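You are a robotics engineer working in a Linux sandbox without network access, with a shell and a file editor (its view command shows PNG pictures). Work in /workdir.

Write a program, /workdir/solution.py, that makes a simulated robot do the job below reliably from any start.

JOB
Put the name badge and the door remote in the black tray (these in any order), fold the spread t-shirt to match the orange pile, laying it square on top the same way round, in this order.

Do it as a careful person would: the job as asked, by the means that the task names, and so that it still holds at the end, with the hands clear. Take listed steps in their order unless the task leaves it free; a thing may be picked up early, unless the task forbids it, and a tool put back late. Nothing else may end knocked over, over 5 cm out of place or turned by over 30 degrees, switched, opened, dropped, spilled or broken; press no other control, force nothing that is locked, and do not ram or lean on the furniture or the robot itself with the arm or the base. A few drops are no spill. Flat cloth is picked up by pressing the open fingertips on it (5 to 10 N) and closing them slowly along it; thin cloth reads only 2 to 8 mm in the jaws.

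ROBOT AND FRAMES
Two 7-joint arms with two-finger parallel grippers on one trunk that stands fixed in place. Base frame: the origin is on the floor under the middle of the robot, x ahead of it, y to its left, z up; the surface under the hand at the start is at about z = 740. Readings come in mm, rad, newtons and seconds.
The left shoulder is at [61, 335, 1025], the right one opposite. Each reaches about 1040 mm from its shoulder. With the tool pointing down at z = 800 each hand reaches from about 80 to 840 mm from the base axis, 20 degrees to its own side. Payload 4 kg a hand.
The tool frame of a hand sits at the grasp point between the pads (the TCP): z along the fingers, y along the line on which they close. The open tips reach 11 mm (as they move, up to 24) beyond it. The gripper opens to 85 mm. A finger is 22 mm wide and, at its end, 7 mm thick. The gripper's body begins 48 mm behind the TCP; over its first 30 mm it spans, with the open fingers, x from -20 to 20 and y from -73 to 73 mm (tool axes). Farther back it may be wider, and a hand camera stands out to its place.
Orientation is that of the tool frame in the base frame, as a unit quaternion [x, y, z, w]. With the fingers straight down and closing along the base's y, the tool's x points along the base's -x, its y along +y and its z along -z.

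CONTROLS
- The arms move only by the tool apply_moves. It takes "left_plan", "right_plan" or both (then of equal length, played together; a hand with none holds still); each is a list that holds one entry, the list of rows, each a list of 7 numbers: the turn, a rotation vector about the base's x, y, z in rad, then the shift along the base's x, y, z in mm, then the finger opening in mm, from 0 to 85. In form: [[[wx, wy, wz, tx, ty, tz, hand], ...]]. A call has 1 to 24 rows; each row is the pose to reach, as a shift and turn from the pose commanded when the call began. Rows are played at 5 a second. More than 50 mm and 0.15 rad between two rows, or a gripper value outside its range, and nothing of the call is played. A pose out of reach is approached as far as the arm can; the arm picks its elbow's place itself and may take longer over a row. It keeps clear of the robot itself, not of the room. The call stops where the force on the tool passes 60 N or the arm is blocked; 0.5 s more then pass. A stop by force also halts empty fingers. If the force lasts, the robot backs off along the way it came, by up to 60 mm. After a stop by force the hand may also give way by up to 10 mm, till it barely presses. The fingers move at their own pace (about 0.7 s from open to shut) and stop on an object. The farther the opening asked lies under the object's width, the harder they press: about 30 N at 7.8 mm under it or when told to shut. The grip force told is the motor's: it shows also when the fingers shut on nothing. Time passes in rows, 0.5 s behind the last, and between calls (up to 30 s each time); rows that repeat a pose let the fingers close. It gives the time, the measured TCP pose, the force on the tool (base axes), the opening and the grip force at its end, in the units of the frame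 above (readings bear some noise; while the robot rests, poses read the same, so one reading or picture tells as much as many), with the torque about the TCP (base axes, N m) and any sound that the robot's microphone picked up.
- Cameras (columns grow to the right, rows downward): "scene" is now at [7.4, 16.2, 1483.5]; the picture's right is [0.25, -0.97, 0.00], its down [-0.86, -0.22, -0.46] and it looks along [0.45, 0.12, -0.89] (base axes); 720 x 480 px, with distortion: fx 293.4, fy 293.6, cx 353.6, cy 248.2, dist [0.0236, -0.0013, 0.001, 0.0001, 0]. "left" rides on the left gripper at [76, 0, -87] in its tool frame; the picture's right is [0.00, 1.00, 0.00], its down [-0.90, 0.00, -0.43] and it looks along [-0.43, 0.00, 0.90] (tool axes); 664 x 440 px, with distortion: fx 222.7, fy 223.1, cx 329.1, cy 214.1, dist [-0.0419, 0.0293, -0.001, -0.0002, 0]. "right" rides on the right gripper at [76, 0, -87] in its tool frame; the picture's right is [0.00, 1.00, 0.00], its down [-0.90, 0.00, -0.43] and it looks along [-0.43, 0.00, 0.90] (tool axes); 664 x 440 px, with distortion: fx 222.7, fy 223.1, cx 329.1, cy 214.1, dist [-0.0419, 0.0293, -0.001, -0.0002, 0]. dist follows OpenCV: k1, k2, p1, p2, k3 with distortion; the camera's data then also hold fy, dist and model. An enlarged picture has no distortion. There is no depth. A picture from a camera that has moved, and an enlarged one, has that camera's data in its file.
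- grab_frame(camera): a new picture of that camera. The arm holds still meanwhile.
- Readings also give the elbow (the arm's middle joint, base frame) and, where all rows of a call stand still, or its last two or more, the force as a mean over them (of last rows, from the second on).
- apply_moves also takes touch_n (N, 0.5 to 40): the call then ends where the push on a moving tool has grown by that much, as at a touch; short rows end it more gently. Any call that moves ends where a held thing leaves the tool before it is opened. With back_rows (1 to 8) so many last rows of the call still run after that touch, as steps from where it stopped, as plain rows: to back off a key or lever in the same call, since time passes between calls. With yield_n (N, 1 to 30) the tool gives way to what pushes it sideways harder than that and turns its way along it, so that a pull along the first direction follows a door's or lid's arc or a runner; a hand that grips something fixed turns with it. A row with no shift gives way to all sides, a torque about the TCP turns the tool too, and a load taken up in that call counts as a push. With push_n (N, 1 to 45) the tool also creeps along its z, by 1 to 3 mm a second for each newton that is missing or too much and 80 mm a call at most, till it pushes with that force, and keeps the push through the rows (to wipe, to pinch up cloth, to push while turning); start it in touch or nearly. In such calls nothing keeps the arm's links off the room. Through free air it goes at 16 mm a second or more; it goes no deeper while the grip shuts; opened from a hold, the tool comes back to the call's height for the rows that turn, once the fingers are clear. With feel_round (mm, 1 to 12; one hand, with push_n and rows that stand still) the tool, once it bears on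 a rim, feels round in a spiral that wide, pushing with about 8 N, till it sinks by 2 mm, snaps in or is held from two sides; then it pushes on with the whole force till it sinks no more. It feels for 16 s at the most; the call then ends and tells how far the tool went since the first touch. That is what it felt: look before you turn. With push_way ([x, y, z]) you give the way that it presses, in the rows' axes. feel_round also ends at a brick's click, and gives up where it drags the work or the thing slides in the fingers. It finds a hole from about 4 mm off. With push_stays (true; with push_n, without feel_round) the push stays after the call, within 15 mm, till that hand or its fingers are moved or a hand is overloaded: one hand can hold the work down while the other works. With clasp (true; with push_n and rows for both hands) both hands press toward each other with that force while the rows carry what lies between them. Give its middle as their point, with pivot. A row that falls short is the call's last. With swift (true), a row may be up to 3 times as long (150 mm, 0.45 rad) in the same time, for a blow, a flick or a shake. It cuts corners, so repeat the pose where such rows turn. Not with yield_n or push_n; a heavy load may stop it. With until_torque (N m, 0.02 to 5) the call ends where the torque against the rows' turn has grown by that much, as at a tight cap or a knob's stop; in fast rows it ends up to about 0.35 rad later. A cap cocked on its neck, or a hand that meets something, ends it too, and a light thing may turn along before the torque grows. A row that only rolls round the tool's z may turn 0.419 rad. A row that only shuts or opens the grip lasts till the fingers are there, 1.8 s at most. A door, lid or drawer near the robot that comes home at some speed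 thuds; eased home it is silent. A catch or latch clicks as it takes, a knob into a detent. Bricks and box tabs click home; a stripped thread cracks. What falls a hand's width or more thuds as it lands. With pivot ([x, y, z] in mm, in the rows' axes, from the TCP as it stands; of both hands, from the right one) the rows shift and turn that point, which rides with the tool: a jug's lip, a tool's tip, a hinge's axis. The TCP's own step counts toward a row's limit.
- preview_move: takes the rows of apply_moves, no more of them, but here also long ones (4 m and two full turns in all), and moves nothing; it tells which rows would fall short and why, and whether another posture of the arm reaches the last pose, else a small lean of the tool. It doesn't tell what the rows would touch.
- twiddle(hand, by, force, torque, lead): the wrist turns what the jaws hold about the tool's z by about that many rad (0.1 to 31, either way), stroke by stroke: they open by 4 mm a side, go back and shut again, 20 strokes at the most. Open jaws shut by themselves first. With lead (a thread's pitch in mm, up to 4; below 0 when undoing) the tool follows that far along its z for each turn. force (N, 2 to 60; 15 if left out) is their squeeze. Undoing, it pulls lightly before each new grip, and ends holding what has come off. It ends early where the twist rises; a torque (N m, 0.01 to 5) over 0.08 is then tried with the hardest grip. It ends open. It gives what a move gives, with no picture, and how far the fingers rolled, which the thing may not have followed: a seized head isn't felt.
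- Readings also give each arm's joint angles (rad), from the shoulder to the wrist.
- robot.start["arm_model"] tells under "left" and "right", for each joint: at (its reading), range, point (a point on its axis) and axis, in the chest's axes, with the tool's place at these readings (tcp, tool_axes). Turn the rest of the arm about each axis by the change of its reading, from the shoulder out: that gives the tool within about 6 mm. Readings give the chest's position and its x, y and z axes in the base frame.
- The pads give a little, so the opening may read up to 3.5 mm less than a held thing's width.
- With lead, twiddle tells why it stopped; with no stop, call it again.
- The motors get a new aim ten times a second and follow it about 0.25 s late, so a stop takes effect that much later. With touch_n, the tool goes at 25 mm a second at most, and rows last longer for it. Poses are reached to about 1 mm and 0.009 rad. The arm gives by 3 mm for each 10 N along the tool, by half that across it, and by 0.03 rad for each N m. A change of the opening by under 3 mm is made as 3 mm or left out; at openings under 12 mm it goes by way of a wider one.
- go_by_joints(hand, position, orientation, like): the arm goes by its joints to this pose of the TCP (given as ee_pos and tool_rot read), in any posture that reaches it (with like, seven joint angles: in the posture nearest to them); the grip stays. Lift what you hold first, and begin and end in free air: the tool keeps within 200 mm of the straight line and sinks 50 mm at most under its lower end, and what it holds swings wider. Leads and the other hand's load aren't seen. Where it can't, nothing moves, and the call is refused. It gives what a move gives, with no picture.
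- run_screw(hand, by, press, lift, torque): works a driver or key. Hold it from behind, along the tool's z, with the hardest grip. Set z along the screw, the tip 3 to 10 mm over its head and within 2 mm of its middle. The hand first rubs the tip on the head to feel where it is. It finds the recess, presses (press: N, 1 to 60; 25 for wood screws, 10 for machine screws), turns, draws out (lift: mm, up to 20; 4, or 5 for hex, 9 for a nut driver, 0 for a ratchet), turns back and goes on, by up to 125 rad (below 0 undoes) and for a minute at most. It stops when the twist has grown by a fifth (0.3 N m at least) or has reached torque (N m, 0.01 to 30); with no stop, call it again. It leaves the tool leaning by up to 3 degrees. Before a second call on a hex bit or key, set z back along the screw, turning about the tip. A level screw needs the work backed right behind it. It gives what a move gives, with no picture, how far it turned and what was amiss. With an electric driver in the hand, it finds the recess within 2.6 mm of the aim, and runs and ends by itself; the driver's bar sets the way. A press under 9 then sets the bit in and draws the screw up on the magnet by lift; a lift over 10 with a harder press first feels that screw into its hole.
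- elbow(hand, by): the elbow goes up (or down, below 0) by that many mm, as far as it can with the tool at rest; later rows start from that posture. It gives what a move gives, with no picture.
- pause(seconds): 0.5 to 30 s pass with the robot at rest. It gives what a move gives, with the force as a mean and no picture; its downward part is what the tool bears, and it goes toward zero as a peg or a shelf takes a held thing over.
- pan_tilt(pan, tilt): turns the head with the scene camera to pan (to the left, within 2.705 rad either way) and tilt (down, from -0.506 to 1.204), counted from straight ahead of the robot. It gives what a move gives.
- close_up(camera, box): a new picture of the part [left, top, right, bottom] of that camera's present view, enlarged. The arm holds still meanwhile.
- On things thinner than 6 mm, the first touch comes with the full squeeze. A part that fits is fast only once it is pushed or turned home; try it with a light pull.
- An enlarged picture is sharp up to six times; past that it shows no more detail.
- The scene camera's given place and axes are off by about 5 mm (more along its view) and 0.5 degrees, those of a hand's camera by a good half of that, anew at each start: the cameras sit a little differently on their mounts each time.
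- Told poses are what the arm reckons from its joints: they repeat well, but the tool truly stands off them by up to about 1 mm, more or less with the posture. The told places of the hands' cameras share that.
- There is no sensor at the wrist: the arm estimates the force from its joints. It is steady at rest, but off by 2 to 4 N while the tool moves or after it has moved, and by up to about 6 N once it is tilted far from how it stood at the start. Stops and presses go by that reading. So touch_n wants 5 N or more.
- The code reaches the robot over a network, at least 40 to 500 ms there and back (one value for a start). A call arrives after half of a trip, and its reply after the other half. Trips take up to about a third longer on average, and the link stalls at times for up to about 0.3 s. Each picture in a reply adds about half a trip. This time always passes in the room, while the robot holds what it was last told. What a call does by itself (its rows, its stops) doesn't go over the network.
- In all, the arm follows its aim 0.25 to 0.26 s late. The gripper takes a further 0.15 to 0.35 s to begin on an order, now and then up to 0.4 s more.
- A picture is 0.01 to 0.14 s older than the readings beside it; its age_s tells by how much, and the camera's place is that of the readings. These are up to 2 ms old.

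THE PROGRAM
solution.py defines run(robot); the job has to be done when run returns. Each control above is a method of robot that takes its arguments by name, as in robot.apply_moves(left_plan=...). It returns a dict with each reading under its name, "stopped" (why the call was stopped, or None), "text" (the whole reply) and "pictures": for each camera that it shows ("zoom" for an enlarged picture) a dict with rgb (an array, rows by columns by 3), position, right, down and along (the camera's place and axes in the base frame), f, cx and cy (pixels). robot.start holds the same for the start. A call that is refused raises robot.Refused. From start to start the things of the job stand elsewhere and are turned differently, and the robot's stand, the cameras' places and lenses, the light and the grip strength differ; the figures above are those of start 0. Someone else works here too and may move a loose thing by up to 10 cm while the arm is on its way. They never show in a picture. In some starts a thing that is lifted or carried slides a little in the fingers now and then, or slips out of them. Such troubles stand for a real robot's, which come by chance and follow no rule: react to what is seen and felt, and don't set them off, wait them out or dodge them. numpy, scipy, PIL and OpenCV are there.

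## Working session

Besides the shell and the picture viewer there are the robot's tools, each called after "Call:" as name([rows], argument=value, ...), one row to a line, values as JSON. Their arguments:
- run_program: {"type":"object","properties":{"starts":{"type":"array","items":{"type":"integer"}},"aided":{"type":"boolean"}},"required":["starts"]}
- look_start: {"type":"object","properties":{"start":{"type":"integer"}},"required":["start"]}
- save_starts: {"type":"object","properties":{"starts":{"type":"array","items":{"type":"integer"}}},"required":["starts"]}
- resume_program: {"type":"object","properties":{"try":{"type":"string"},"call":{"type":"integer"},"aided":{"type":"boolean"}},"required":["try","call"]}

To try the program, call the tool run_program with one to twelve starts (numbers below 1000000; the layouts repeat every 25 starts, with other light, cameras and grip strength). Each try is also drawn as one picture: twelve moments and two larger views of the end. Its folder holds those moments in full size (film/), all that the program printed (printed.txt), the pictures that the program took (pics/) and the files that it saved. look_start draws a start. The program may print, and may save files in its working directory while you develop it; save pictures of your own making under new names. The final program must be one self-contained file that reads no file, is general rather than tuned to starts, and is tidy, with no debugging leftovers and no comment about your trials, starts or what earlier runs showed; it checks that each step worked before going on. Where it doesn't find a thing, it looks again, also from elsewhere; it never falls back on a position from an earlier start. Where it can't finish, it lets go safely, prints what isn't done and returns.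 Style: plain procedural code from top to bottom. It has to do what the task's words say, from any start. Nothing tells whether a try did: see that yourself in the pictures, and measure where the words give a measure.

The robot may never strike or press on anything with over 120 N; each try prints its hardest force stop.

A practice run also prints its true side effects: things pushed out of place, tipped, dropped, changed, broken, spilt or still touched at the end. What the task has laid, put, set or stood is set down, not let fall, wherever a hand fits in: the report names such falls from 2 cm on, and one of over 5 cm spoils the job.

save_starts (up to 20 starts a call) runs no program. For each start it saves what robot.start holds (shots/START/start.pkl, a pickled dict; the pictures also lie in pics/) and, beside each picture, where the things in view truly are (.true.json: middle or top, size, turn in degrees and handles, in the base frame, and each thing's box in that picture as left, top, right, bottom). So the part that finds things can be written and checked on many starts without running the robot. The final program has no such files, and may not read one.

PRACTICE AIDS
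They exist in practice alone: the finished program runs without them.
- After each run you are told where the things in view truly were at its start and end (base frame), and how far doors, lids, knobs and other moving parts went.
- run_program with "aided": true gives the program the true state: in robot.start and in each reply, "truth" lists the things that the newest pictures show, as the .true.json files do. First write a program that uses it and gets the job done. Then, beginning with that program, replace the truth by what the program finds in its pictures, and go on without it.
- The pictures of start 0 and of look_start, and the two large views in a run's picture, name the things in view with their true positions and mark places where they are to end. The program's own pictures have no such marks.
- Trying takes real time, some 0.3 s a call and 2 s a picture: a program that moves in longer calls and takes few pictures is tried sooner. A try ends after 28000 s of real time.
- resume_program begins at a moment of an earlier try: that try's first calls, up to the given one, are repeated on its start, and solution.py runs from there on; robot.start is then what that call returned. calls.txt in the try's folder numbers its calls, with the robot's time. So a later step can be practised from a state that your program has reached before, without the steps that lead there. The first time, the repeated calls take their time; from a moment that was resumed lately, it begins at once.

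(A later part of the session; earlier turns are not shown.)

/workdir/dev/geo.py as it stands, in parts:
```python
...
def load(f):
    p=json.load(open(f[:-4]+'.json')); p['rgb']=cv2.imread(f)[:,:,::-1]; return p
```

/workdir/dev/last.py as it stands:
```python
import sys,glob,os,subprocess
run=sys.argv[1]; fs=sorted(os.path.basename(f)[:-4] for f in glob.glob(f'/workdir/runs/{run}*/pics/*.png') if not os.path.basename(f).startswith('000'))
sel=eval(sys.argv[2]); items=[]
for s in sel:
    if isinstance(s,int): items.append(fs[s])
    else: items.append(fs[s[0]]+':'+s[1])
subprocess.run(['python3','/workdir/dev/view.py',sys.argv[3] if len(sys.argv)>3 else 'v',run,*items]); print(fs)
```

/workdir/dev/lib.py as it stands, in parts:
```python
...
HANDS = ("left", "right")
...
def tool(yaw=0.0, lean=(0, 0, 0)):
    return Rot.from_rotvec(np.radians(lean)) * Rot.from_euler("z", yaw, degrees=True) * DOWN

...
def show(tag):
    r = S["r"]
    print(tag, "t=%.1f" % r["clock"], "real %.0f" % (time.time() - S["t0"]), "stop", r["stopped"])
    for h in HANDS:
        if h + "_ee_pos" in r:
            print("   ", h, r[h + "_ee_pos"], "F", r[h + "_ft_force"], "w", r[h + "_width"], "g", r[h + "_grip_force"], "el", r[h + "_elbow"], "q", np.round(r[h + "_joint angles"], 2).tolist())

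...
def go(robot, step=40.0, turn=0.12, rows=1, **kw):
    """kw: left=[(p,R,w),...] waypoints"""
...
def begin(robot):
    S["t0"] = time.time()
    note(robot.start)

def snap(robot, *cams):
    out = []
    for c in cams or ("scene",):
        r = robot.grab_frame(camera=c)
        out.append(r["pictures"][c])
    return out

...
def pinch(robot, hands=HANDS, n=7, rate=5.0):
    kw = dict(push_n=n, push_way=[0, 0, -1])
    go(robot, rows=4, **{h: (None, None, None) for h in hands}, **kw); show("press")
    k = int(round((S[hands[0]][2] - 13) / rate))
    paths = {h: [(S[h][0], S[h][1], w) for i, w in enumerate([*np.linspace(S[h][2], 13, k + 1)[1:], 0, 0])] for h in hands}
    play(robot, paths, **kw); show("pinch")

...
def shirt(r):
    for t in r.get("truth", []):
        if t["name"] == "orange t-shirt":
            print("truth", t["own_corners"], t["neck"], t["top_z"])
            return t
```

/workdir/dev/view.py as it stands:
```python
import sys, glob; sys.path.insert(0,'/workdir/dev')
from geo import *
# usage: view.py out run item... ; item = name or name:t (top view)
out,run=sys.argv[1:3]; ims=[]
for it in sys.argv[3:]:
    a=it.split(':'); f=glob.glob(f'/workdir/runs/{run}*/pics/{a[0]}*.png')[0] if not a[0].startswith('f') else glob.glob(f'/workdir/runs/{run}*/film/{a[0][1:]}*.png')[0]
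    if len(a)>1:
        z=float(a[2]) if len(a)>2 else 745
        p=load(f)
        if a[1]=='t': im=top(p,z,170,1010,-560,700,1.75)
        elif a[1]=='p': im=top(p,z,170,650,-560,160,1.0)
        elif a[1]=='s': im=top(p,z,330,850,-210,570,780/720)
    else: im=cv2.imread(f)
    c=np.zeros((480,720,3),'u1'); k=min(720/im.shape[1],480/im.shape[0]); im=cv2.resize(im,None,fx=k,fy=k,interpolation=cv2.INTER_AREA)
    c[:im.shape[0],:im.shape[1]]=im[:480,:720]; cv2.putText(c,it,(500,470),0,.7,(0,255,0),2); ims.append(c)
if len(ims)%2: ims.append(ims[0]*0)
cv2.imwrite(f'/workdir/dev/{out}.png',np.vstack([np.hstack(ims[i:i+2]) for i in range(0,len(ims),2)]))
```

View /workdir/dev/v.png

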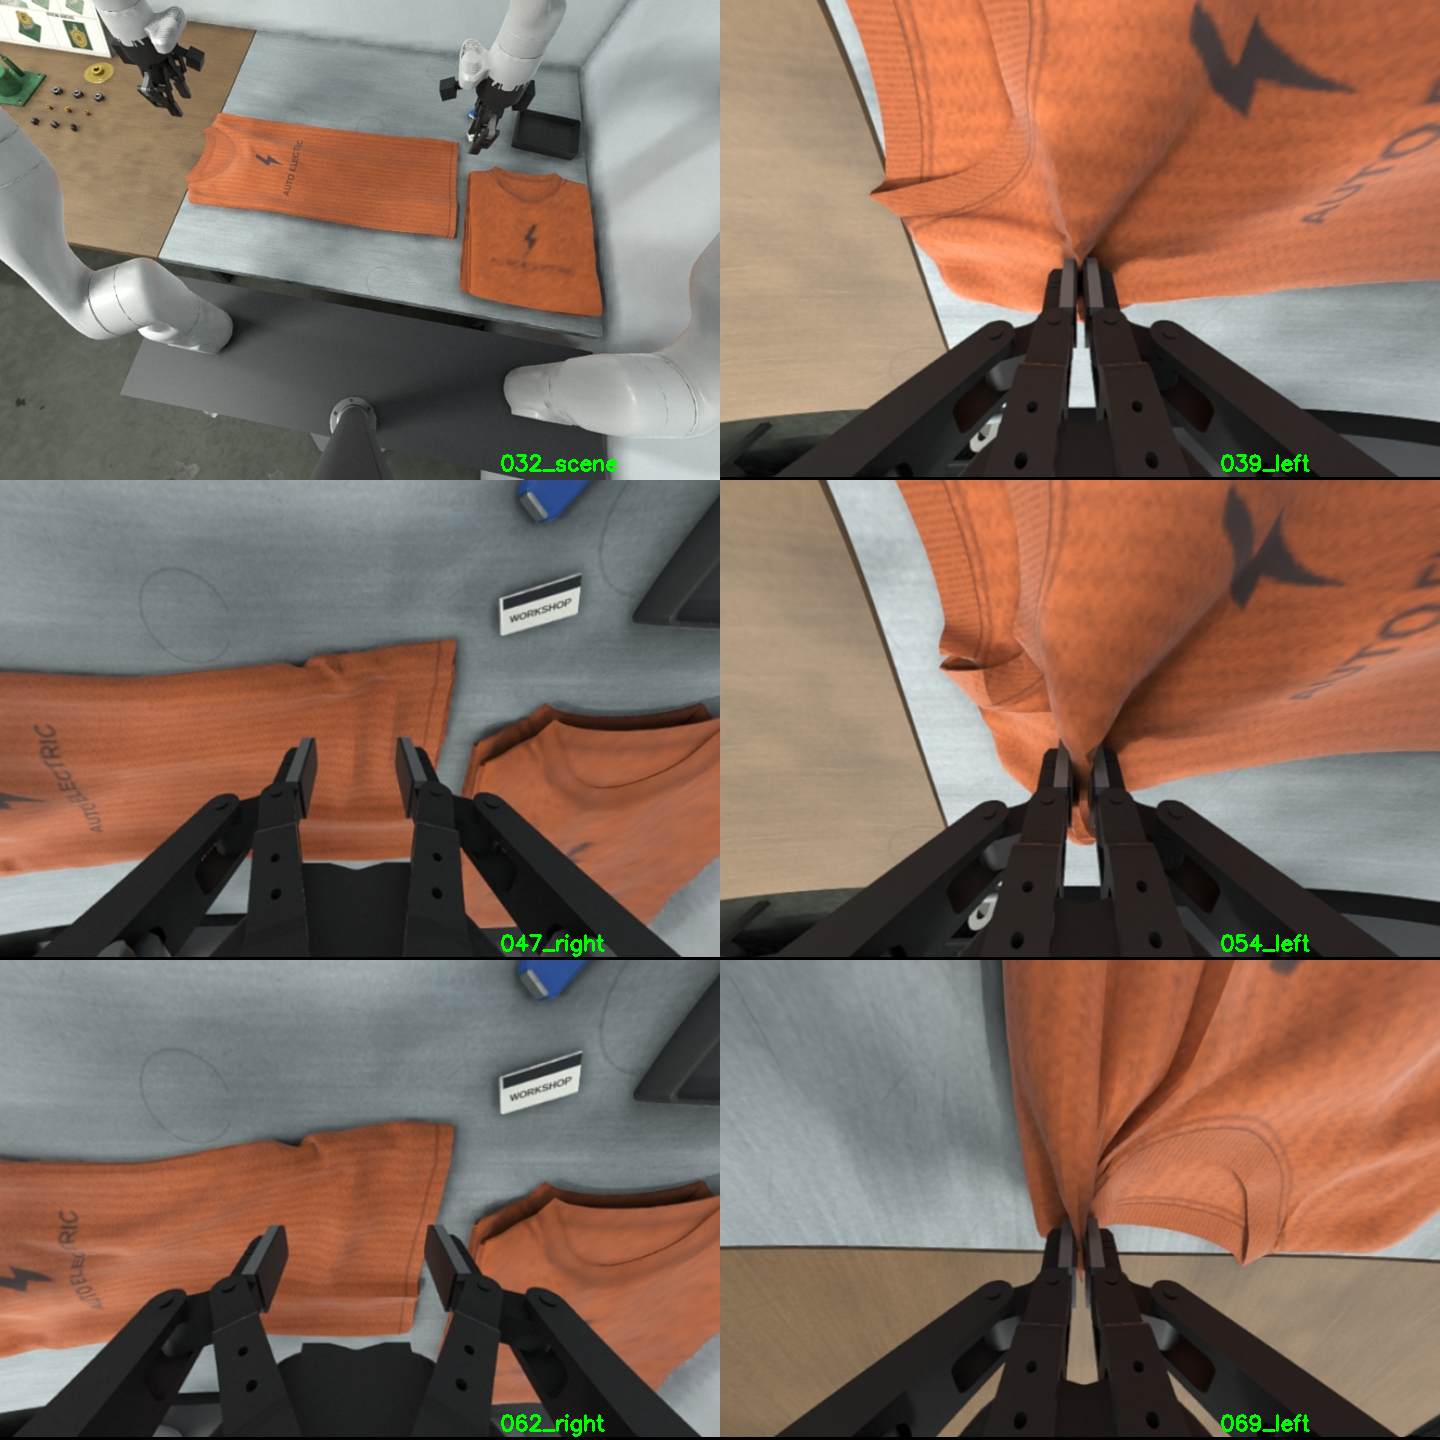

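View /workdir/start0/pics/000_scene.png

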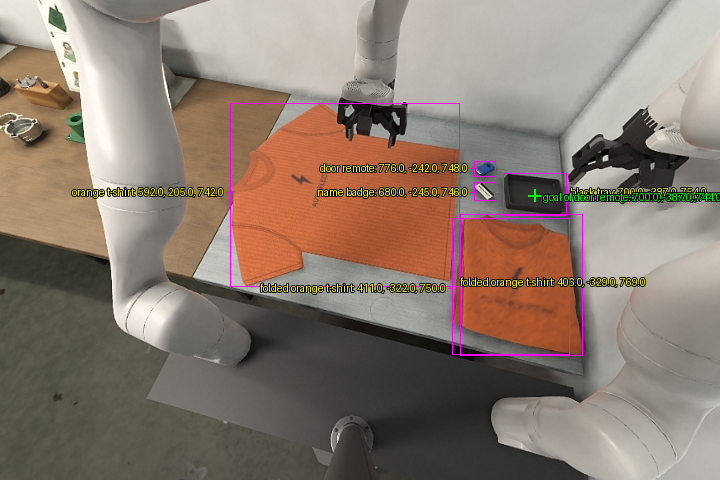

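```bash
cd /workdir; cat dev/e3.py; cat dev/reach.py; ls runs/005_start3/pics | grep png | tr '\n' ' '; python3 dev/last.py 005 "[0,1,2,3,4,5]"
```

```text
def grip(c, z, th, off, yaw, rx, ry, w):
    """hand whose fingertip is at c + off (heading frame); rx: wrist toward +y, ry: wrist toward -x (heading frame)"""
    H=Rot.from_euler("z",th,degrees=True)
    return H, np.array([*c,z])+H.apply([*off,0])
def waist(c, z, th, phl, phr, w):
    out={}
    for h,off,a,ph in (("left",190,10,phl),("right",-170,33,phr)):
        H=Rot.from_euler("z",th,degrees=True)
        R=H*Rot.from_euler("y",-ph,degrees=True)*Rot.from_euler("x",-a,degrees=True)*tool(90)
        tip=np.array([*c,z+11*np.sin(np.radians(a))])+H.apply([0,off,0])
        out[h]=(tip-R.apply([0,0,23]),R,w)
    return out
def side(c, z, th, al, ar, w, half=138):
    out={}
    for h,off,a,yaw in (("left",half,al,0),("right",-half,ar,180)):
        H=Rot.from_euler("z",th,degrees=True)
        R=H*Rot.from_euler("x",-a,degrees=True)*tool(yaw)
        tip=np.array([*c,z])+H.apply([off,0,0])
        out[h]=(tip-R.apply([0,0,23]),R,w)
    return out
def many(f,*ws):
    ws=[f(*a) for a in ws]
    return {h:[w[h] for w in ws] for h in HANDS}
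def pinch(robot):
    go(robot, rows=6, left=(None, None, None), right=(None, None, None), push_n=7, push_way=[0,0,-1]); show("press")
    go(robot, rows=14, left=(None, None, 0), right=(None, None, 0), push_n=7, push_way=[0,0,-1]); show("pinch")
def run(robot):
    begin(robot)
    c = np.array([592.7, 163.4])
    go(robot, left=((420, 250, 1000), tool(100), 45), right=((550, -250, 1000), tool(100), 45))
    go(robot, step=45, **many(waist, (c, 850, 91.5, 0, 0, 45), (c, 746, 91.5, 0, 0, 45))); show("above")
    pinch(robot)
    snap(robot, "scene")
    go(robot, step=22, **many(waist, ((585,160),900,91.5,0,15,0))); show("half up")
    snap(robot, "scene")
    go(robot, step=22, **many(waist, ((570,150),1095,91.5,0,35,0))); show("up")
    snap(robot, "scene")
    go(robot, step=20, **many(waist, ((570,30),950,91.5,0,25,0))); show("half down")
    snap(robot, "scene")
    go(robot, step=20, **many(waist, ((570,-130),755,91.5,0,10,0))); show("down")
    go(robot, left=(None, None, 40), right=(None, None, 40))
    go(robot, step=45, **many(waist, ((570,-130),900,91.5,0,10,40)))
    go(robot, step=45, left=((450, 350, 1000), tool(91.5), 70), right=((450, -280, 1000), tool(271.5), 70)); show("away")
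    snap(robot, "scene", "left", "right")
exec(open('/workdir/dev/lib.py').read())
SH={'left':np.array([61,335,1025.]),'right':np.array([61,-335,1025.])}
def waist(c, z, th, phl, phr, half=112, w=None):
    out={}
    for h,side,yaw,a,ph in (("left",1,90,15,phl),("right",-1,270,8,phr)):
        H=Rot.from_euler("z",th,degrees=True)
        R=H*Rot.from_euler("y",-ph,degrees=True)*Rot.from_euler("x",-a,degrees=True)*tool(yaw)
        tip=np.array([*c,z])+H.apply([0,side*half,0])
        out[h]=(tip-R.apply([0,0,23]),R,w)
    return out
if __name__=='__main__':
  for a in [((505,165),745,91,0,0),((505,130),850,91,0,10),((500,80),980,91,5,25),((490,20),1130,91,15,40),((480,-60),1170,70,25,40),((500,-190),1170,35,45,40),((560,-329),1170,0,60,40),((610,-329),1170,0,60,40),((590,-329),1120,0,55,40),((420,-329),950,0,30,15),((300,-329),840,0,5,-5),((245,-329),800,0,0,-12)]:
    o=waist(*a); print(a,[(h,np.round(p-R.apply([0,0,310])).tolist(),round(np.linalg.norm(p-R.apply([0,0,310])-SH[h]))) for h,(p,R,w) in o.items()])
000_left.png 000_right.png 000_scene.png 007_scene.png 009_scene.png 011_scene.png 013_scene.png 020_scene.png 021_left.png 022_right.png ['007_scene', '009_scene', '011_scene', '013_scene', '020_scene', '021_left', '022_right']
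```

View /workdir/dev/v.png

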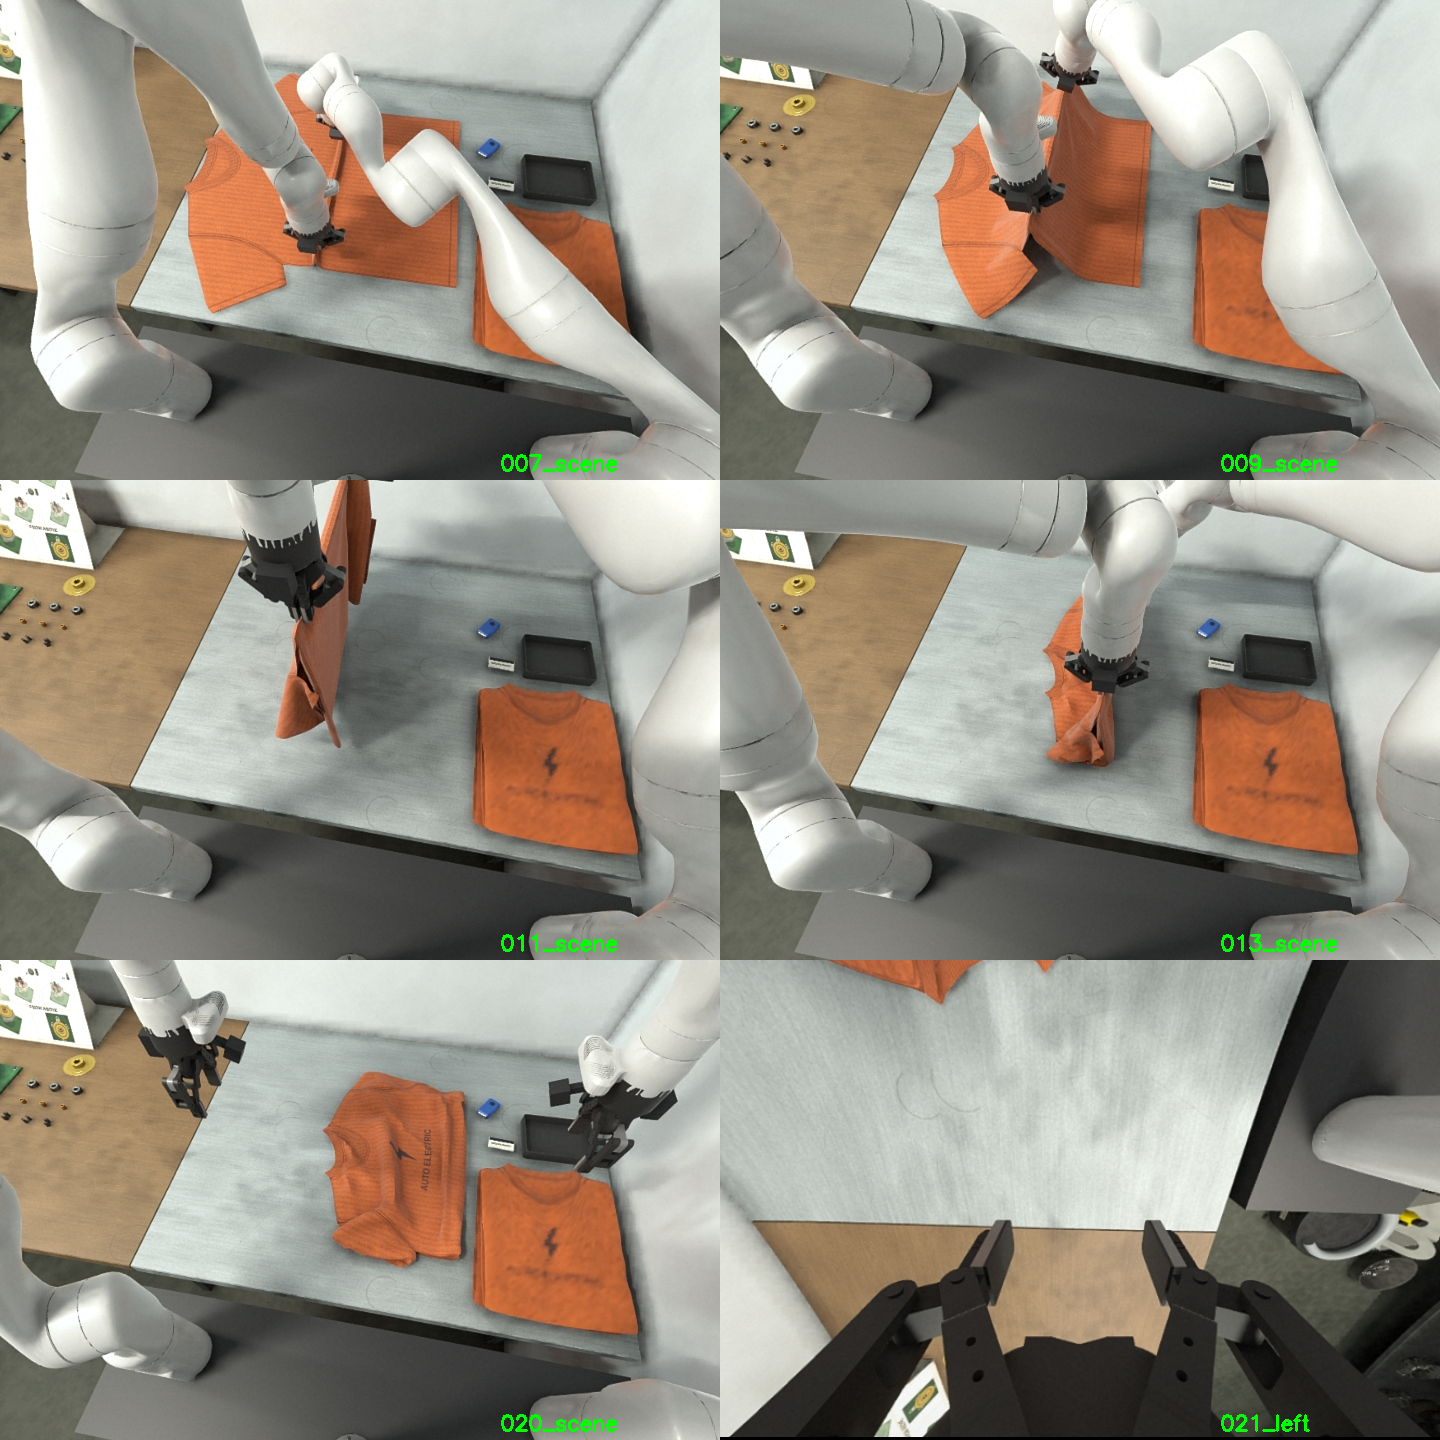

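```bash
cd /workdir; ls runs/004_start1/pics | grep png | tr '\n' ' '; python3 dev/last.py 004 "[-10,-9,-8,-7,-6,-5,-2,-1]"
```

```text
000_left.png 000_right.png 000_scene.png 009_scene.png 014_scene.png 015_left.png 016_right.png 023_scene.png 028_scene.png 029_left.png 030_right.png 034_scene.png 038_left.png 039_right.png 041_scene.png 043_scene.png 046_scene.png 048_scene.png 050_scene.png 051_left.png 052_right.png 055_scene.png 056_left.png 057_right.png 059_scene.png 060_right.png ['009_scene', '014_scene', '015_left', '016_right', '023_scene', '028_scene', '029_left', '030_right', '034_scene', '038_left', '039_right', '041_scene', '043_scene', '046_scene', '048_scene', '050_scene', '051_left', '052_right', '055_scene', '056_left', '057_right', '059_scene', '060_right']
```

View /workdir/dev/v.png

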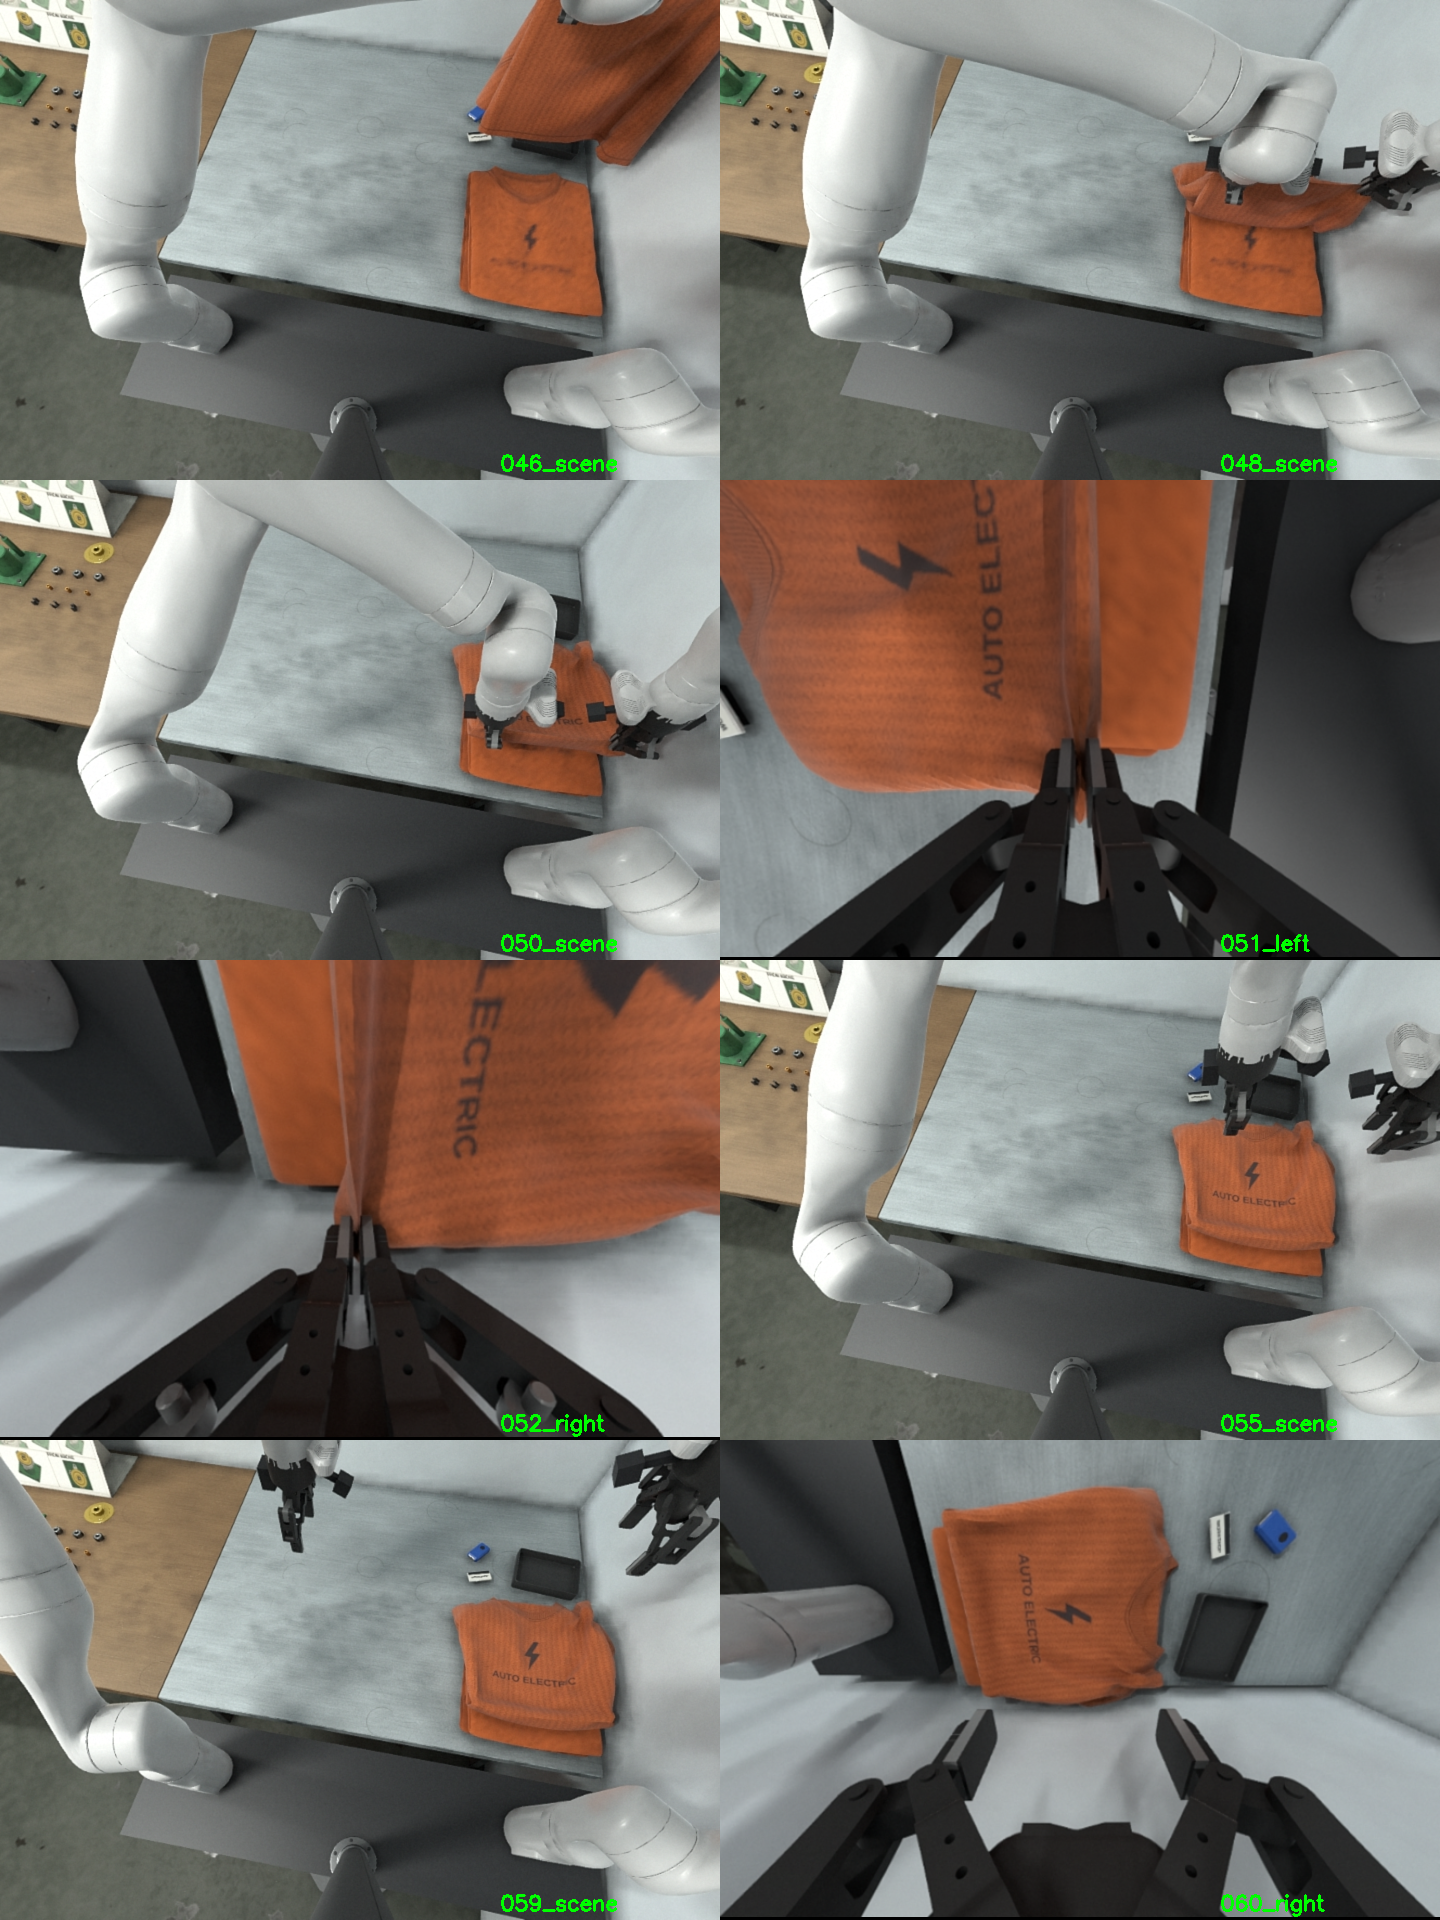

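```bash
cd /workdir; python3 - <<'E'
import pickle
for s in range(6):
    d=pickle.load(open(f'shots/{s}/start.pkl','rb')); print(s,d['left_ee_pos'],d['right_ee_pos'],d['left_elbow'],d['right_elbow'],d['chest position'], d['right_joint angles'])
E
cat >> dev/lib.py <<'E'

def held(c, z, th, half, yaw, lean_l, lean_r, w):
    """both hands on a line with heading th through c: left ahead, right behind.
    lean = (a, b): wrist toward the left of the heading by a, against the heading by b"""
    out = {}
    H = Rot.from_euler("z", th, degrees=True)
    for h, s, (a, b), y in (("left", 1, lean_l, yaw[0]), ("right", -1, lean_r, yaw[1])):
        R = H * Rot.from_euler("x", -a, degrees=True) * Rot.from_euler("y", -b, degrees=True) * tool(y)
        tip = np.array([*c, z], float) + H.apply([s * half, 0, 0])
        out[h] = (tip - R.apply([0, 0, 23]), R, w)
    return out

def many(*ws):
    return {h: [w[h] for w in ws] for h in HANDS}
E
cat > dev/e6.py <<'E'
O = np.array([601.5, -161.5]); U = np.array([-0.027, 0.9996]); V = np.array([0.9996, 0.027])
def side(c, z, th, ll, lr, w): return held(c, z, th, 152, (180, 180), ll, lr, w)
def waist(y, z, al, ar, w, b=25): return held((592.7, y), z, 1.5, 222, (180, 180), (al, b), (ar, 0), w)
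def run(robot):
    begin(robot)
    A = robot.start["left_ee_pos"][0] == 533.3
    if A:
        go(robot, step=45, left=((450, 250, 1000), tool(100), 45), right=((450, -200, 1000), tool(100), 45))
        go(robot, step=45, left=((450, 250, 1000), tool(190), 45), right=((450, -100, 1000), tool(190), 45))
        for a in [((458, 40), 850, 91.5, (0, 0), (0, 0), 0), ((600, 40), 1050, 91.5, (20, 0), (20, 10), 0), ((520, 20), 1260, 70, (45, 0), (45, 10), 0),
                  ((420, -100), 1270, 30, (45, 15), (40, 0), 0), ((400, -200), 1270, 1, (50, 20), (35, 0), 0), ((400, -430), 1089, 1, (50, 20), (30, 0), 0),
                  ((400, -430), 1030, 1, (50, 20), (30, 0), 0), ((400, -216), 830, 1, (40, 10), (35, 0), 0), ((400, -150), 1000, 1, (0, 0), (0, 0), 0)]:
            go(robot, step=45, **many(side(*a))); show(str(a))
            print("      want", {h: np.round(v[0]).tolist() for h, v in side(*a).items()})
            snap(robot, "scene")
    else:
        go(robot, step=45, left=((450, 250, 1000), tool(100), 45), right=((450, -200, 1000), tool(100), 45))
    go(robot, step=45, left=((650, 200, 1000), tool(180), 45), right=((400, -100, 1000), tool(180), 45))
    go(robot, step=45, **many(waist(163, 850, 0, 0, 45), waist(163, 752, 0, 0, 45))); show("above")
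    pinch(robot)
    snap(robot, "scene")
    h = 295 if A else 255
    top = 240 if A else 300
    go(robot, step=22, **many(waist(175, 800, 0, 0, 0), waist(top, 740 + h, 0, -30, 0, 32))); show("up")
    snap(robot, "scene")
    go(robot, step=22, **many(waist(top - (70 if A else 150), 740 + h - 10, 0, -25, 0, 32))); show("over")
    snap(robot, "scene")
    go(robot, step=20, **many(waist(-110, 765, 0, 0, 0, 32), waist(-125, 752, 0, 0, 0, 32))); show("down")
    snap(robot, "scene")
    go(robot, left=(None, None, 40), right=(None, None, 40))
    go(robot, step=45, **many(waist(-125, 900, 0, 0, 40, 32)))
    go(robot, step=45, left=((550, 400, 1000), tool(225), 75), right=((450, -250, 1000), tool(225), 75)); show("away")
    shirt(robot.grab_frame(camera="scene"))
E
cat dev/lib.py dev/e6.py > solution.py
```

```text
0 [533.3, 104.4, 1009.9] [496.0, -358.3, 1033.7] [293.9, 301.0, 1373.0] [227.9, -200.9, 1389.1] [0.1, 0.1, 1024.9] [0.702, 0.513, 1.229, 1.538, -0.487, 1.435, -2.587]
1 [441.4, 128.0, 1052.5] [526.9, -340.0, 1001.3] [215.9, 341.1, 1416.1] [242.0, -233.0, 1391.0] [0.0, -0.0, 1024.8] [0.527, 0.501, 0.873, 1.503, -0.389, 1.318, -2.759]
2 [517.9, 164.8, 1041.3] [469.9, -273.3, 1009.3] [250.0, 322.0, 1400.1] [210.1, -427.1, 1405.9] [0.0, 0.1, 1024.8] [-0.531, 0.45, -0.981, 1.618, 0.387, 1.283, 2.627]
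3 [523.1, 148.3, 1025.9] [559.0, -399.0, 1012.8] [279.0, 341.1, 1384.0] [306.0, -213.0, 1345.9] [-0.1, -0.1, 1024.8] [0.478, 0.689, 1.183, 1.347, -0.632, 1.508, -2.489]
4 [533.5, 103.7, 999.2] [513.3, -353.5, 974.8] [294.0, 297.9, 1372.8] [270.9, -163.8, 1349.0] [-0.1, -0.1, 1024.9] [0.705, 0.677, 1.307, 1.609, -0.663, 1.375, -2.459]
5 [440.9, 129.1, 1061.2] [522.1, -363.6, 978.1] [214.0, 341.9, 1416.1] [279.9, -173.0, 1347.2] [-0.3, 0.0, 1024.8] [0.658, 0.682, 1.283, 1.569, -0.663, 1.393, -2.454]
```

Call:
run_program(starts=[0,1], aided=true)

```text
start 0: the program ran to its end; ended at 75 s after 35 calls; force stops 0; side effects: none; picture: runs/008_start0/film.png
truly, at the start (base frame, mm): name badge middle [680.0, -245.0, 746.0], turned -134.0 degrees; black tray top [700.0, -387.0, 744.0], turned -85.0 degrees; door remote middle [776.0, -242.0, 748.0], turned -44.0 degrees; orange t-shirt middle [592.0, 205.0, 742.0], its own corners (two of the hem, then the upper outer ends) [[353.0, -168.0, 742.0], [850.0, -155.0, 742.0], [949.0, 397.0, 741.0], [225.0, 378.0, 741.0]], the middle of its top edge [583.0, 519.0, 742.0], 100% lying open; folded orange t-shirt middle [406.0, -329.0, 769.0], turned -89.0 degrees; folded orange t-shirt middle [411.0, -322.0, 750.0], turned -91.0 degrees; black tray middle [700.0, -387.0, 754.0], turned -85.0 degrees
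truly, at the end (base frame, mm): name badge middle [680.0, -245.0, 746.0], turned -134.0 degrees; black tray top [700.0, -387.0, 744.0], turned -85.0 degrees; door remote middle [776.0, -242.0, 748.0], turned -44.0 degrees; orange t-shirt middle [592.0, 19.0, 747.0], its own corners (two of the hem, then the upper outer ends) [[337.0, 101.0, 742.0], [831.0, 118.0, 742.0], [857.0, 84.0, 741.0], [342.0, 100.0, 748.0]], the middle of its top edge [586.0, 204.0, 742.0], 53% lying open; folded orange t-shirt middle [406.0, -329.0, 769.0], turned -89.0 degrees; folded orange t-shirt middle [411.0, -322.0, 750.0], turned -91.0 degrees; black tray middle [700.0, -387.0, 754.0], turned -85.0 degrees
76, 1.14, 0.08, 0.03, -0.1, 1.93, -0.79]
    right [248.4, -152.9, 1023.5] F [-1.0, 2.1, -0.2] w 0.0 g 23.8 el [104.1, -411.0, 1435.0] q [1.98, -0.23, 1.02, 2.04, 0.21, 1.24, -1.03]
      want {'left': [552.0, -147.0, 1023.0], 'right': [248.0, -153.0, 1023.0]}
above t=42.8 real 64 stop None
    left [805.1, 167.7, 772.5] F [1.9, 0.2, 1.6] w 44.8 g 0.1 el [414.9, 216.0, 1219.9] q [0.33, 1.09, 0.15, 1.05, 0.0, 0.6, -0.31]
    right [370.8, 157.3, 775.0] F [-0.4, 1.8, -1.4] w 44.8 g 0.0 el [121.0, 33.0, 1228.8] q [1.43, 1.05, 0.87, 1.36, -0.84, 1.11, -0.41]
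press t=44.4 real 78 stop None
    left [804.9, 167.5, 766.6] F [1.2, -2.3, 4.8] w 44.8 g 0.1 el [416.0, 214.9, 1218.0] q [0.33, 1.09, 0.15, 1.06, 0.0, 0.58, -0.32]
    right [370.8, 156.9, 763.7] F [-0.9, 1.5, 4.1] w 44.8 g 0.7 el [123.0, 35.1, 1223.9] q [1.42, 1.07, 0.85, 1.37, -0.84, 1.09, -0.41]
pinch t=53.0 real 196 stop None
    left [806.1, 168.4, 768.3] F [-1.5, 0.0, 7.7] w 4.4 g 6.7 el [415.1, 215.3, 1218.1] q [0.33, 1.09, 0.15, 1.06, 0.01, 0.58, -0.32]
    right [371.8, 159.0, 765.9] F [-0.8, 1.2, 7.2] w 3.6 g 29.6 el [124.9, 35.0, 1223.9] q [1.42, 1.06, 0.85, 1.35, -0.84, 1.09, -0.41]
up t=58.0 real 266 stop None
    left [801.3, 245.5, 1049.0] F [-0.6, -1.2, 0.5] w 4.0 g 6.2 el [329.0, 282.0, 1345.0] q [0.2, 0.7, 0.11, 0.97, 0.01, 0.93, -0.16]
    right [370.5, 220.6, 1049.9] F [-1.6, 0.1, -2.5] w 3.2 g 30.0 el [108.1, -95.1, 1371.1] q [1.4, 0.59, 0.89, 1.34, -0.94, 1.18, -0.37]
over t=60.2 real 294 stop None
    left [802.5, 176.4, 1044.0] F [1.5, -0.9, 0.3] w 4.0 g 5.8 el [333.1, 243.9, 1333.1] q [0.32, 0.75, 0.15, 0.91, 0.05, 0.94, -0.29]
    right [371.1, 153.8, 1046.0] F [-0.2, 0.7, -2.5] w 3.2 g 29.6 el [104.0, -123.0, 1389.0] q [1.4, 0.52, 0.91, 1.44, -0.83, 1.21, -0.33]
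down t=65.7 real 362 stop None
    left [802.4, -120.6, 774.7] F [0.4, 0.1, 3.4] w 4.4 g 6.9 el [393.1, 73.2, 1038.9] q [0.67, 1.53, 0.29, 0.04, 0.09, 1.14, -0.77]
    right [370.7, -130.2, 775.9] F [0.1, 1.9, 0.5] w 3.2 g 30.2 el [188.1, -76.0, 1335.0] q [1.13, 0.73, 0.81, 2.13, -0.9, 0.67, 0.34]
away t=74.9 real 415 stop None
    left [549.7, 400.3, 999.8] F [-0.3, -1.9, -0.2] w 75.2 g 0.2 el [260.9, 309.9, 1393.9] q [0.13, 0.5, 0.45, 1.39, -0.22, 1.31, -0.45]
    right [450.0, -249.9, 999.7] F [-1.6, 1.5, -1.7] w 75.6 g 0.0 el [156.0, -223.1, 1420.0] q [0.9, 0.34, 0.94, 1.74, -0.29, 1.21, 0.9]
truth [[337.0, 101.0, 742.0], [831.0, 118.0, 742.0], [857.0, 84.0, 741.0], [342.0, 100.0, 748.0]] [586.0, 204.0, 742.0] 762.0

start 1: the program ran to its end; ended at 40 s after 16 calls; force stops 0; side effects: none; picture: runs/008_start1/film.png
truly, at the start (base frame, mm): name badge middle [681.0, -210.0, 746.0], turned -73.0 degrees; black tray top [716.0, -382.0, 744.0], turned -97.0 degrees; door remote middle [769.0, -206.0, 748.0], turned -38.0 degrees; orange t-shirt middle [592.0, 205.0, 742.0], its own corners (two of the hem, then the upper outer ends) [[353.0, -169.0, 742.0], [850.0, -156.0, 742.0], [949.0, 397.0, 741.0], [225.0, 378.0, 741.0]], the middle of its top edge [583.0, 518.0, 742.0], 100% lying open; folded orange t-shirt middle [406.0, -329.0, 769.0], turned -89.0 degrees; folded orange t-shirt middle [411.0, -323.0, 750.0], turned -91.0 degrees; black tray middle [716.0, -382.0, 754.0], turned -97.0 degrees
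truly, at the end (base frame, mm): name badge middle [681.0, -210.0, 746.0], turned -73.0 degrees; black tray top [716.0, -382.0, 744.0], turned -97.0 degrees; door remote middle [769.0, -206.0, 748.0], turned -38.0 degrees; orange t-shirt middle [594.0, 21.0, 747.0], its own corners (two of the hem, then the upper outer ends) [[341.0, 78.0, 742.0], [834.0, 91.0, 742.0], [861.0, 76.0, 741.0], [349.0, 106.0, 753.0]], the middle of its top edge [592.0, 211.0, 742.0], 53% lying open; folded orange t-shirt middle [406.0, -329.0, 769.0], turned -89.0 degrees; folded orange t-shirt middle [411.0, -323.0, 750.0], turned -91.0 degrees; black tray middle [716.0, -382.0, 754.0], turned -97.0 degrees
above t=9.5 real 11 stop None
    left [804.5, 169.0, 772.5] F [-0.4, -1.7, 0.5] w 45.1 g 0.0 el [415.0, 222.0, 1223.0] q [0.31, 1.08, 0.1, 1.07, 0.08, 0.58, -0.37]
    right [370.5, 156.2, 774.9] F [1.0, -1.1, -0.2] w 45.1 g 0.0 el [235.9, -46.8, 1280.9] q [1.03, 0.92, 0.06, 1.34, -0.07, 0.9, -0.93]
press t=11.0 real 21 stop None
    left [805.0, 169.1, 766.2] F [-0.5, -2.0, 3.7] w 45.1 g 0.0 el [417.0, 222.2, 1219.1] q [0.31, 1.09, 0.1, 1.06, 0.08, 0.57, -0.37]
    right [370.6, 156.4, 764.9] F [-0.5, -0.7, 0.9] w 45.1 g 0.6 el [239.0, -44.0, 1275.9] q [1.03, 0.93, 0.06, 1.34, -0.07, 0.88, -0.92]
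pinch t=19.3 real 106 stop None
    left [806.5, 168.8, 768.0] F [-1.9, -1.6, 8.1] w 3.2 g 26.5 el [416.9, 222.0, 1219.9] q [0.31, 1.09, 0.1, 1.07, 0.08, 0.56, -0.37]
    right [371.4, 156.4, 766.4] F [1.0, -0.6, 6.3] w 4.8 g 4.5 el [239.0, -46.0, 1279.0] q [1.03, 0.92, 0.06, 1.35, -0.07, 0.86, -0.92]
up t=23.2 real 163 stop None
    left [800.1, 306.4, 1008.9] F [-1.1, -0.6, 1.9] w 3.2 g 26.6 el [332.9, 321.9, 1345.1] q [0.05, 0.7, 0.0, 1.1, 0.05, 0.79, -0.1]
    right [370.6, 282.9, 1011.9] F [0.2, 0.6, -0.8] w 4.5 g 3.2 el [222.0, -134.0, 1360.1] q [0.9, 0.65, -0.12, 1.18, -0.29, 0.9, -0.82]
over t=25.7 real 193 stop None
    left [803.3, 155.0, 1003.9] F [-1.4, -2.2, 3.3] w 3.2 g 26.0 el [342.0, 236.0, 1323.0] q [0.34, 0.78, 0.1, 0.97, 0.12, 0.86, -0.37]
    right [370.7, 134.3, 1005.5] F [-1.2, 0.3, -0.4] w 4.5 g 3.7 el [192.9, -222.1, 1409.1] q [0.72, 0.42, -0.14, 1.56, -0.31, 0.87, -0.65]
down t=30.6 real 261 stop None
    left [801.6, -119.9, 773.8] F [-0.7, 0.1, 3.6] w 3.5 g 26.5 el [392.1, 72.1, 1046.9] q [0.67, 1.52, 0.22, 0.09, 0.16, 1.12, -0.77]
    right [371.1, -130.7, 775.7] F [-1.0, -0.7, 1.1] w 4.8 g 4.2 el [262.1, -202.1, 1370.9] q [0.59, 0.6, 0.03, 2.11, -0.05, 0.43, -0.49]
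away t=39.6 real 311 stop None
    left [550.8, 399.7, 1000.0] F [-0.1, -0.5, 0.6] w 75.5 g 0.2 el [260.1, 314.9, 1395.1] q [0.11, 0.49, 0.41, 1.39, -0.2, 1.3, -0.48]
    right [449.9, -250.1, 1000.5] F [0.4, -0.2, -0.1] w 76.2 g 0.1 el [167.1, -318.1, 1432.0] q [0.16, 0.26, -0.05, 1.71, 0.02, 1.17, 0.57]
truth [[341.0, 78.0, 742.0], [834.0, 91.0, 742.0], [861.0, 76.0, 741.0], [349.0, 106.0, 753.0]] [592.0, 211.0, 742.0] 764.0
```

```bash
cd /workdir; head -40 runs/008_start0/printed.txt | cut -c1-220; python3 dev/last.py 008_start0 "[-4,-3,-2,(-1,'t')]" a; python3 dev/last.py 008_start1 "[-4,-3,-2,(-1,'t')]" b; python3 -c "
import cv2,numpy as np
cv2.imwrite('dev/v.png',np.vstack([cv2.imread('dev/a.png'),cv2.imread('dev/b.png')]))"
```

```text
((458, 40), 850, 91.5, (0, 0), (0, 0), 0) t=10.6 real 12 stop None
    left [453.5, 191.2, 873.2] F [-0.3, -0.3, 1.5] w 0.0 g 23.7 el [227.9, 228.9, 1397.0] q [0.57, 0.48, 0.33, 1.87, -0.2, 0.83, -1.74]
    right [461.3, -112.5, 872.9] F [-1.7, -0.2, 0.2] w 0.0 g 23.6 el [252.0, -230.2, 1385.1] q [0.51, 0.54, 0.02, 1.73, -0.01, 0.87, 1.12]
      want {'left': [454.0, 192.0, 873.0], 'right': [462.0, -112.0, 873.0]}
((600, 40), 1050, 91.5, (20, 0), (20, 10), 0) t=13.0 real 16 stop None
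    left [589.2, 192.4, 1071.1] F [0.9, 0.6, -0.6] w 0.0 g 24.6 el [181.0, 252.9, 1419.9] q [0.61, 0.34, 0.42, 1.44, -0.06, 1.05, -1.81]
    right [597.5, -116.2, 1071.6] F [-0.4, 0.5, -2.4] w 0.0 g 23.7 el [205.2, -280.8, 1417.1] q [0.36, 0.37, 0.02, 1.38, -0.08, 1.0, 1.31]
      want {'left': [588.0, 192.0, 1072.0], 'right': [596.0, -116.0, 1071.0]}
((520, 20), 1260, 70, (45, 0), (45, 10), 0) t=16.2 real 21 stop None
    left [556.0, 168.6, 1276.8] F [1.7, -1.1, -0.8] w 0.0 g 24.0 el [55.0, 341.1, 1445.1] q [0.65, -0.03, 0.35, 1.44, -0.03, 0.94, -1.52]
    right [451.4, -120.0, 1275.0] F [-1.9, 2.3, -0.3] w 0.0 g 24.6 el [48.9, -349.9, 1445.0] q [0.8, -0.05, -0.13, 1.48, 0.69, 1.3, 0.32]
      want {'left': [557.0, 168.0, 1276.0], 'right': [452.0, -121.0, 1276.0]}
((420, -100), 1270, 30, (45, 15), (40, 0), 0) t=20.6 real 27 stop None
    left [538.4, -14.1, 1284.9] F [1.7, -0.8, -0.3] w 0.0 g 24.2 el [103.0, 298.0, 1442.2] q [0.74, 0.12, 0.2, 1.28, -0.15, 0.93, -1.14]
    right [280.8, -163.7, 1288.4] F [0.1, 1.9, 0.3] w 0.0 g 23.8 el [-1.1, -227.0, 1428.2] q [2.2, 0.27, 1.41, 1.19, 0.45, 2.05, -0.06]
      want {'left': [539.0, -13.0, 1286.0], 'right': [281.0, -163.0, 1288.0]}
((400, -200), 1270, 1, (50, 20), (35, 0), 0) t=22.7 real 30 stop None
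    left [542.7, -113.7, 1284.7] F [0.8, -2.3, 1.0] w 0.0 g 23.9 el [149.1, 257.1, 1430.0] q [0.74, 0.27, 0.16, 1.13, -0.39, 0.92, -0.87]
    right [267.9, -173.5, 1288.5] F [-0.3, 1.1, 0.5] w 0.0 g 24.5 el [-39.0, -105.9, 1366.9] q [2.05, 0.61, 1.97, 1.15, 0.09, 2.05, 0.31]
      want {'left': [544.0, -181.0, 1284.0], 'right': [248.0, -189.0, 1289.0]}
((400, -430), 1089, 1, (50, 20), (30, 0), 0) t=26.4 real 35 stop None
    left [543.7, -410.6, 1103.6] F [1.8, -3.3, 0.7] w 0.0 g 24.6 el [246.0, 61.9, 1291.1] q [0.98, 0.88, 0.12, 0.69, -0.35, 0.68, -0.96]
    right [247.8, -421.2, 1108.6] F [-0.8, 1.2, 0.7] w 0.0 g 24.1 el [-49.0, -159.9, 1394.2] q [2.22, 0.49, 2.52, 2.03, 0.22, 1.34, 0.3]
      want {'left': [544.0, -411.0, 1103.0], 'right': [248.0, -421.0, 1109.0]}
((400, -430), 1030, 1, (50, 20), (30, 0), 0) t=28.9 real 39 stop None
    left [544.1, -410.4, 1044.2] F [0.3, -0.8, 1.2] w 0.0 g 23.9 el [251.9, 62.0, 1286.1] q [0.96, 0.9, 0.06, 0.85, -0.38, 0.5, -0.88]
    right [248.1, -421.7, 1050.1] F [0.1, 1.8, 1.5] w 0.0 g 24.3 el [-39.0, -161.1, 1398.1] q [2.19, 0.47, 2.42, 2.2, 0.22, 1.16, 0.22]
      want {'left': [544.0, -411.0, 1044.0], 'right': [248.0, -421.0, 1050.0]}
((400, -216), 830, 1, (40, 10), (35, 0), 0) t=32.4 real 46 stop None
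    left [547.1, -201.1, 847.7] F [3.1, -2.2, 1.4] w 0.0 g 24.0 el [366.0, 200.2, 1283.0] q [0.42, 0.92, -0.43, 1.46, -0.4, 0.25, -0.31]
    right [246.9, -205.4, 849.3] F [0.3, 1.2, 1.4] w 0.0 g 24.0 el [34.9, -50.9, 1339.1] q [1.69, 0.72, 0.98, 2.18, -0.16, 0.95, -0.58]
      want {'left': [548.0, -199.0, 847.0], 'right': [248.0, -205.0, 849.0]}
((400, -150), 1000, 1, (0, 0), (0, 0), 0) t=36.1 real 52 stop None
    left [550.3, -149.4, 1011.4] F [-0.5, -1.8, 0.3] w 0.0 g 24.2 el [339.8, 68.9, 1199.0] q [0.76, 1.14, 0.08, 0.03, -0.1, 1.93, -0.79]
    right [248.4, -152.9, 1023.5] F [-1.0, 2.1, -0.2] w 0.0 g 23.8 el [104.1, -411.0, 1435.0] q [1.98, -0.23, 1.02, 2.04, 0.21, 1.24, -1.03]
      want {'left': [552.0, -147.0, 1023.0], 'right': [248.0, -153.0, 1023.0]}
above t=42.8 real 64 stop None
    left [805.1, 167.7, 772.5] F [1.9, 0.2, 1.6] w 44.8 g 0.1 el [414.9, 216.0, 1219.9] q [0.33, 1.09, 0.15, 1.05, 0.0, 0.6, -0.31]
    right [370.8, 157.3, 775.0] F [-0.4, 1.8, -1.4] w 44.8 g 0.0 el [121.0, 33.0, 1228.8] q [1.43, 1.05, 0.87, 1.36, -0.84, 1.11, -0.41]
press t=44.4 real 78 stop None
['005_scene', '007_scene', '009_scene', '011_scene', '013_scene', '015_scene', '017_scene', '019_scene', '021_scene', '028_scene', '030_scene', '032_scene', '035_scene', '040_scene']
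['008_scene', '010_scene', '012_scene', '014_scene', '019_scene']
```

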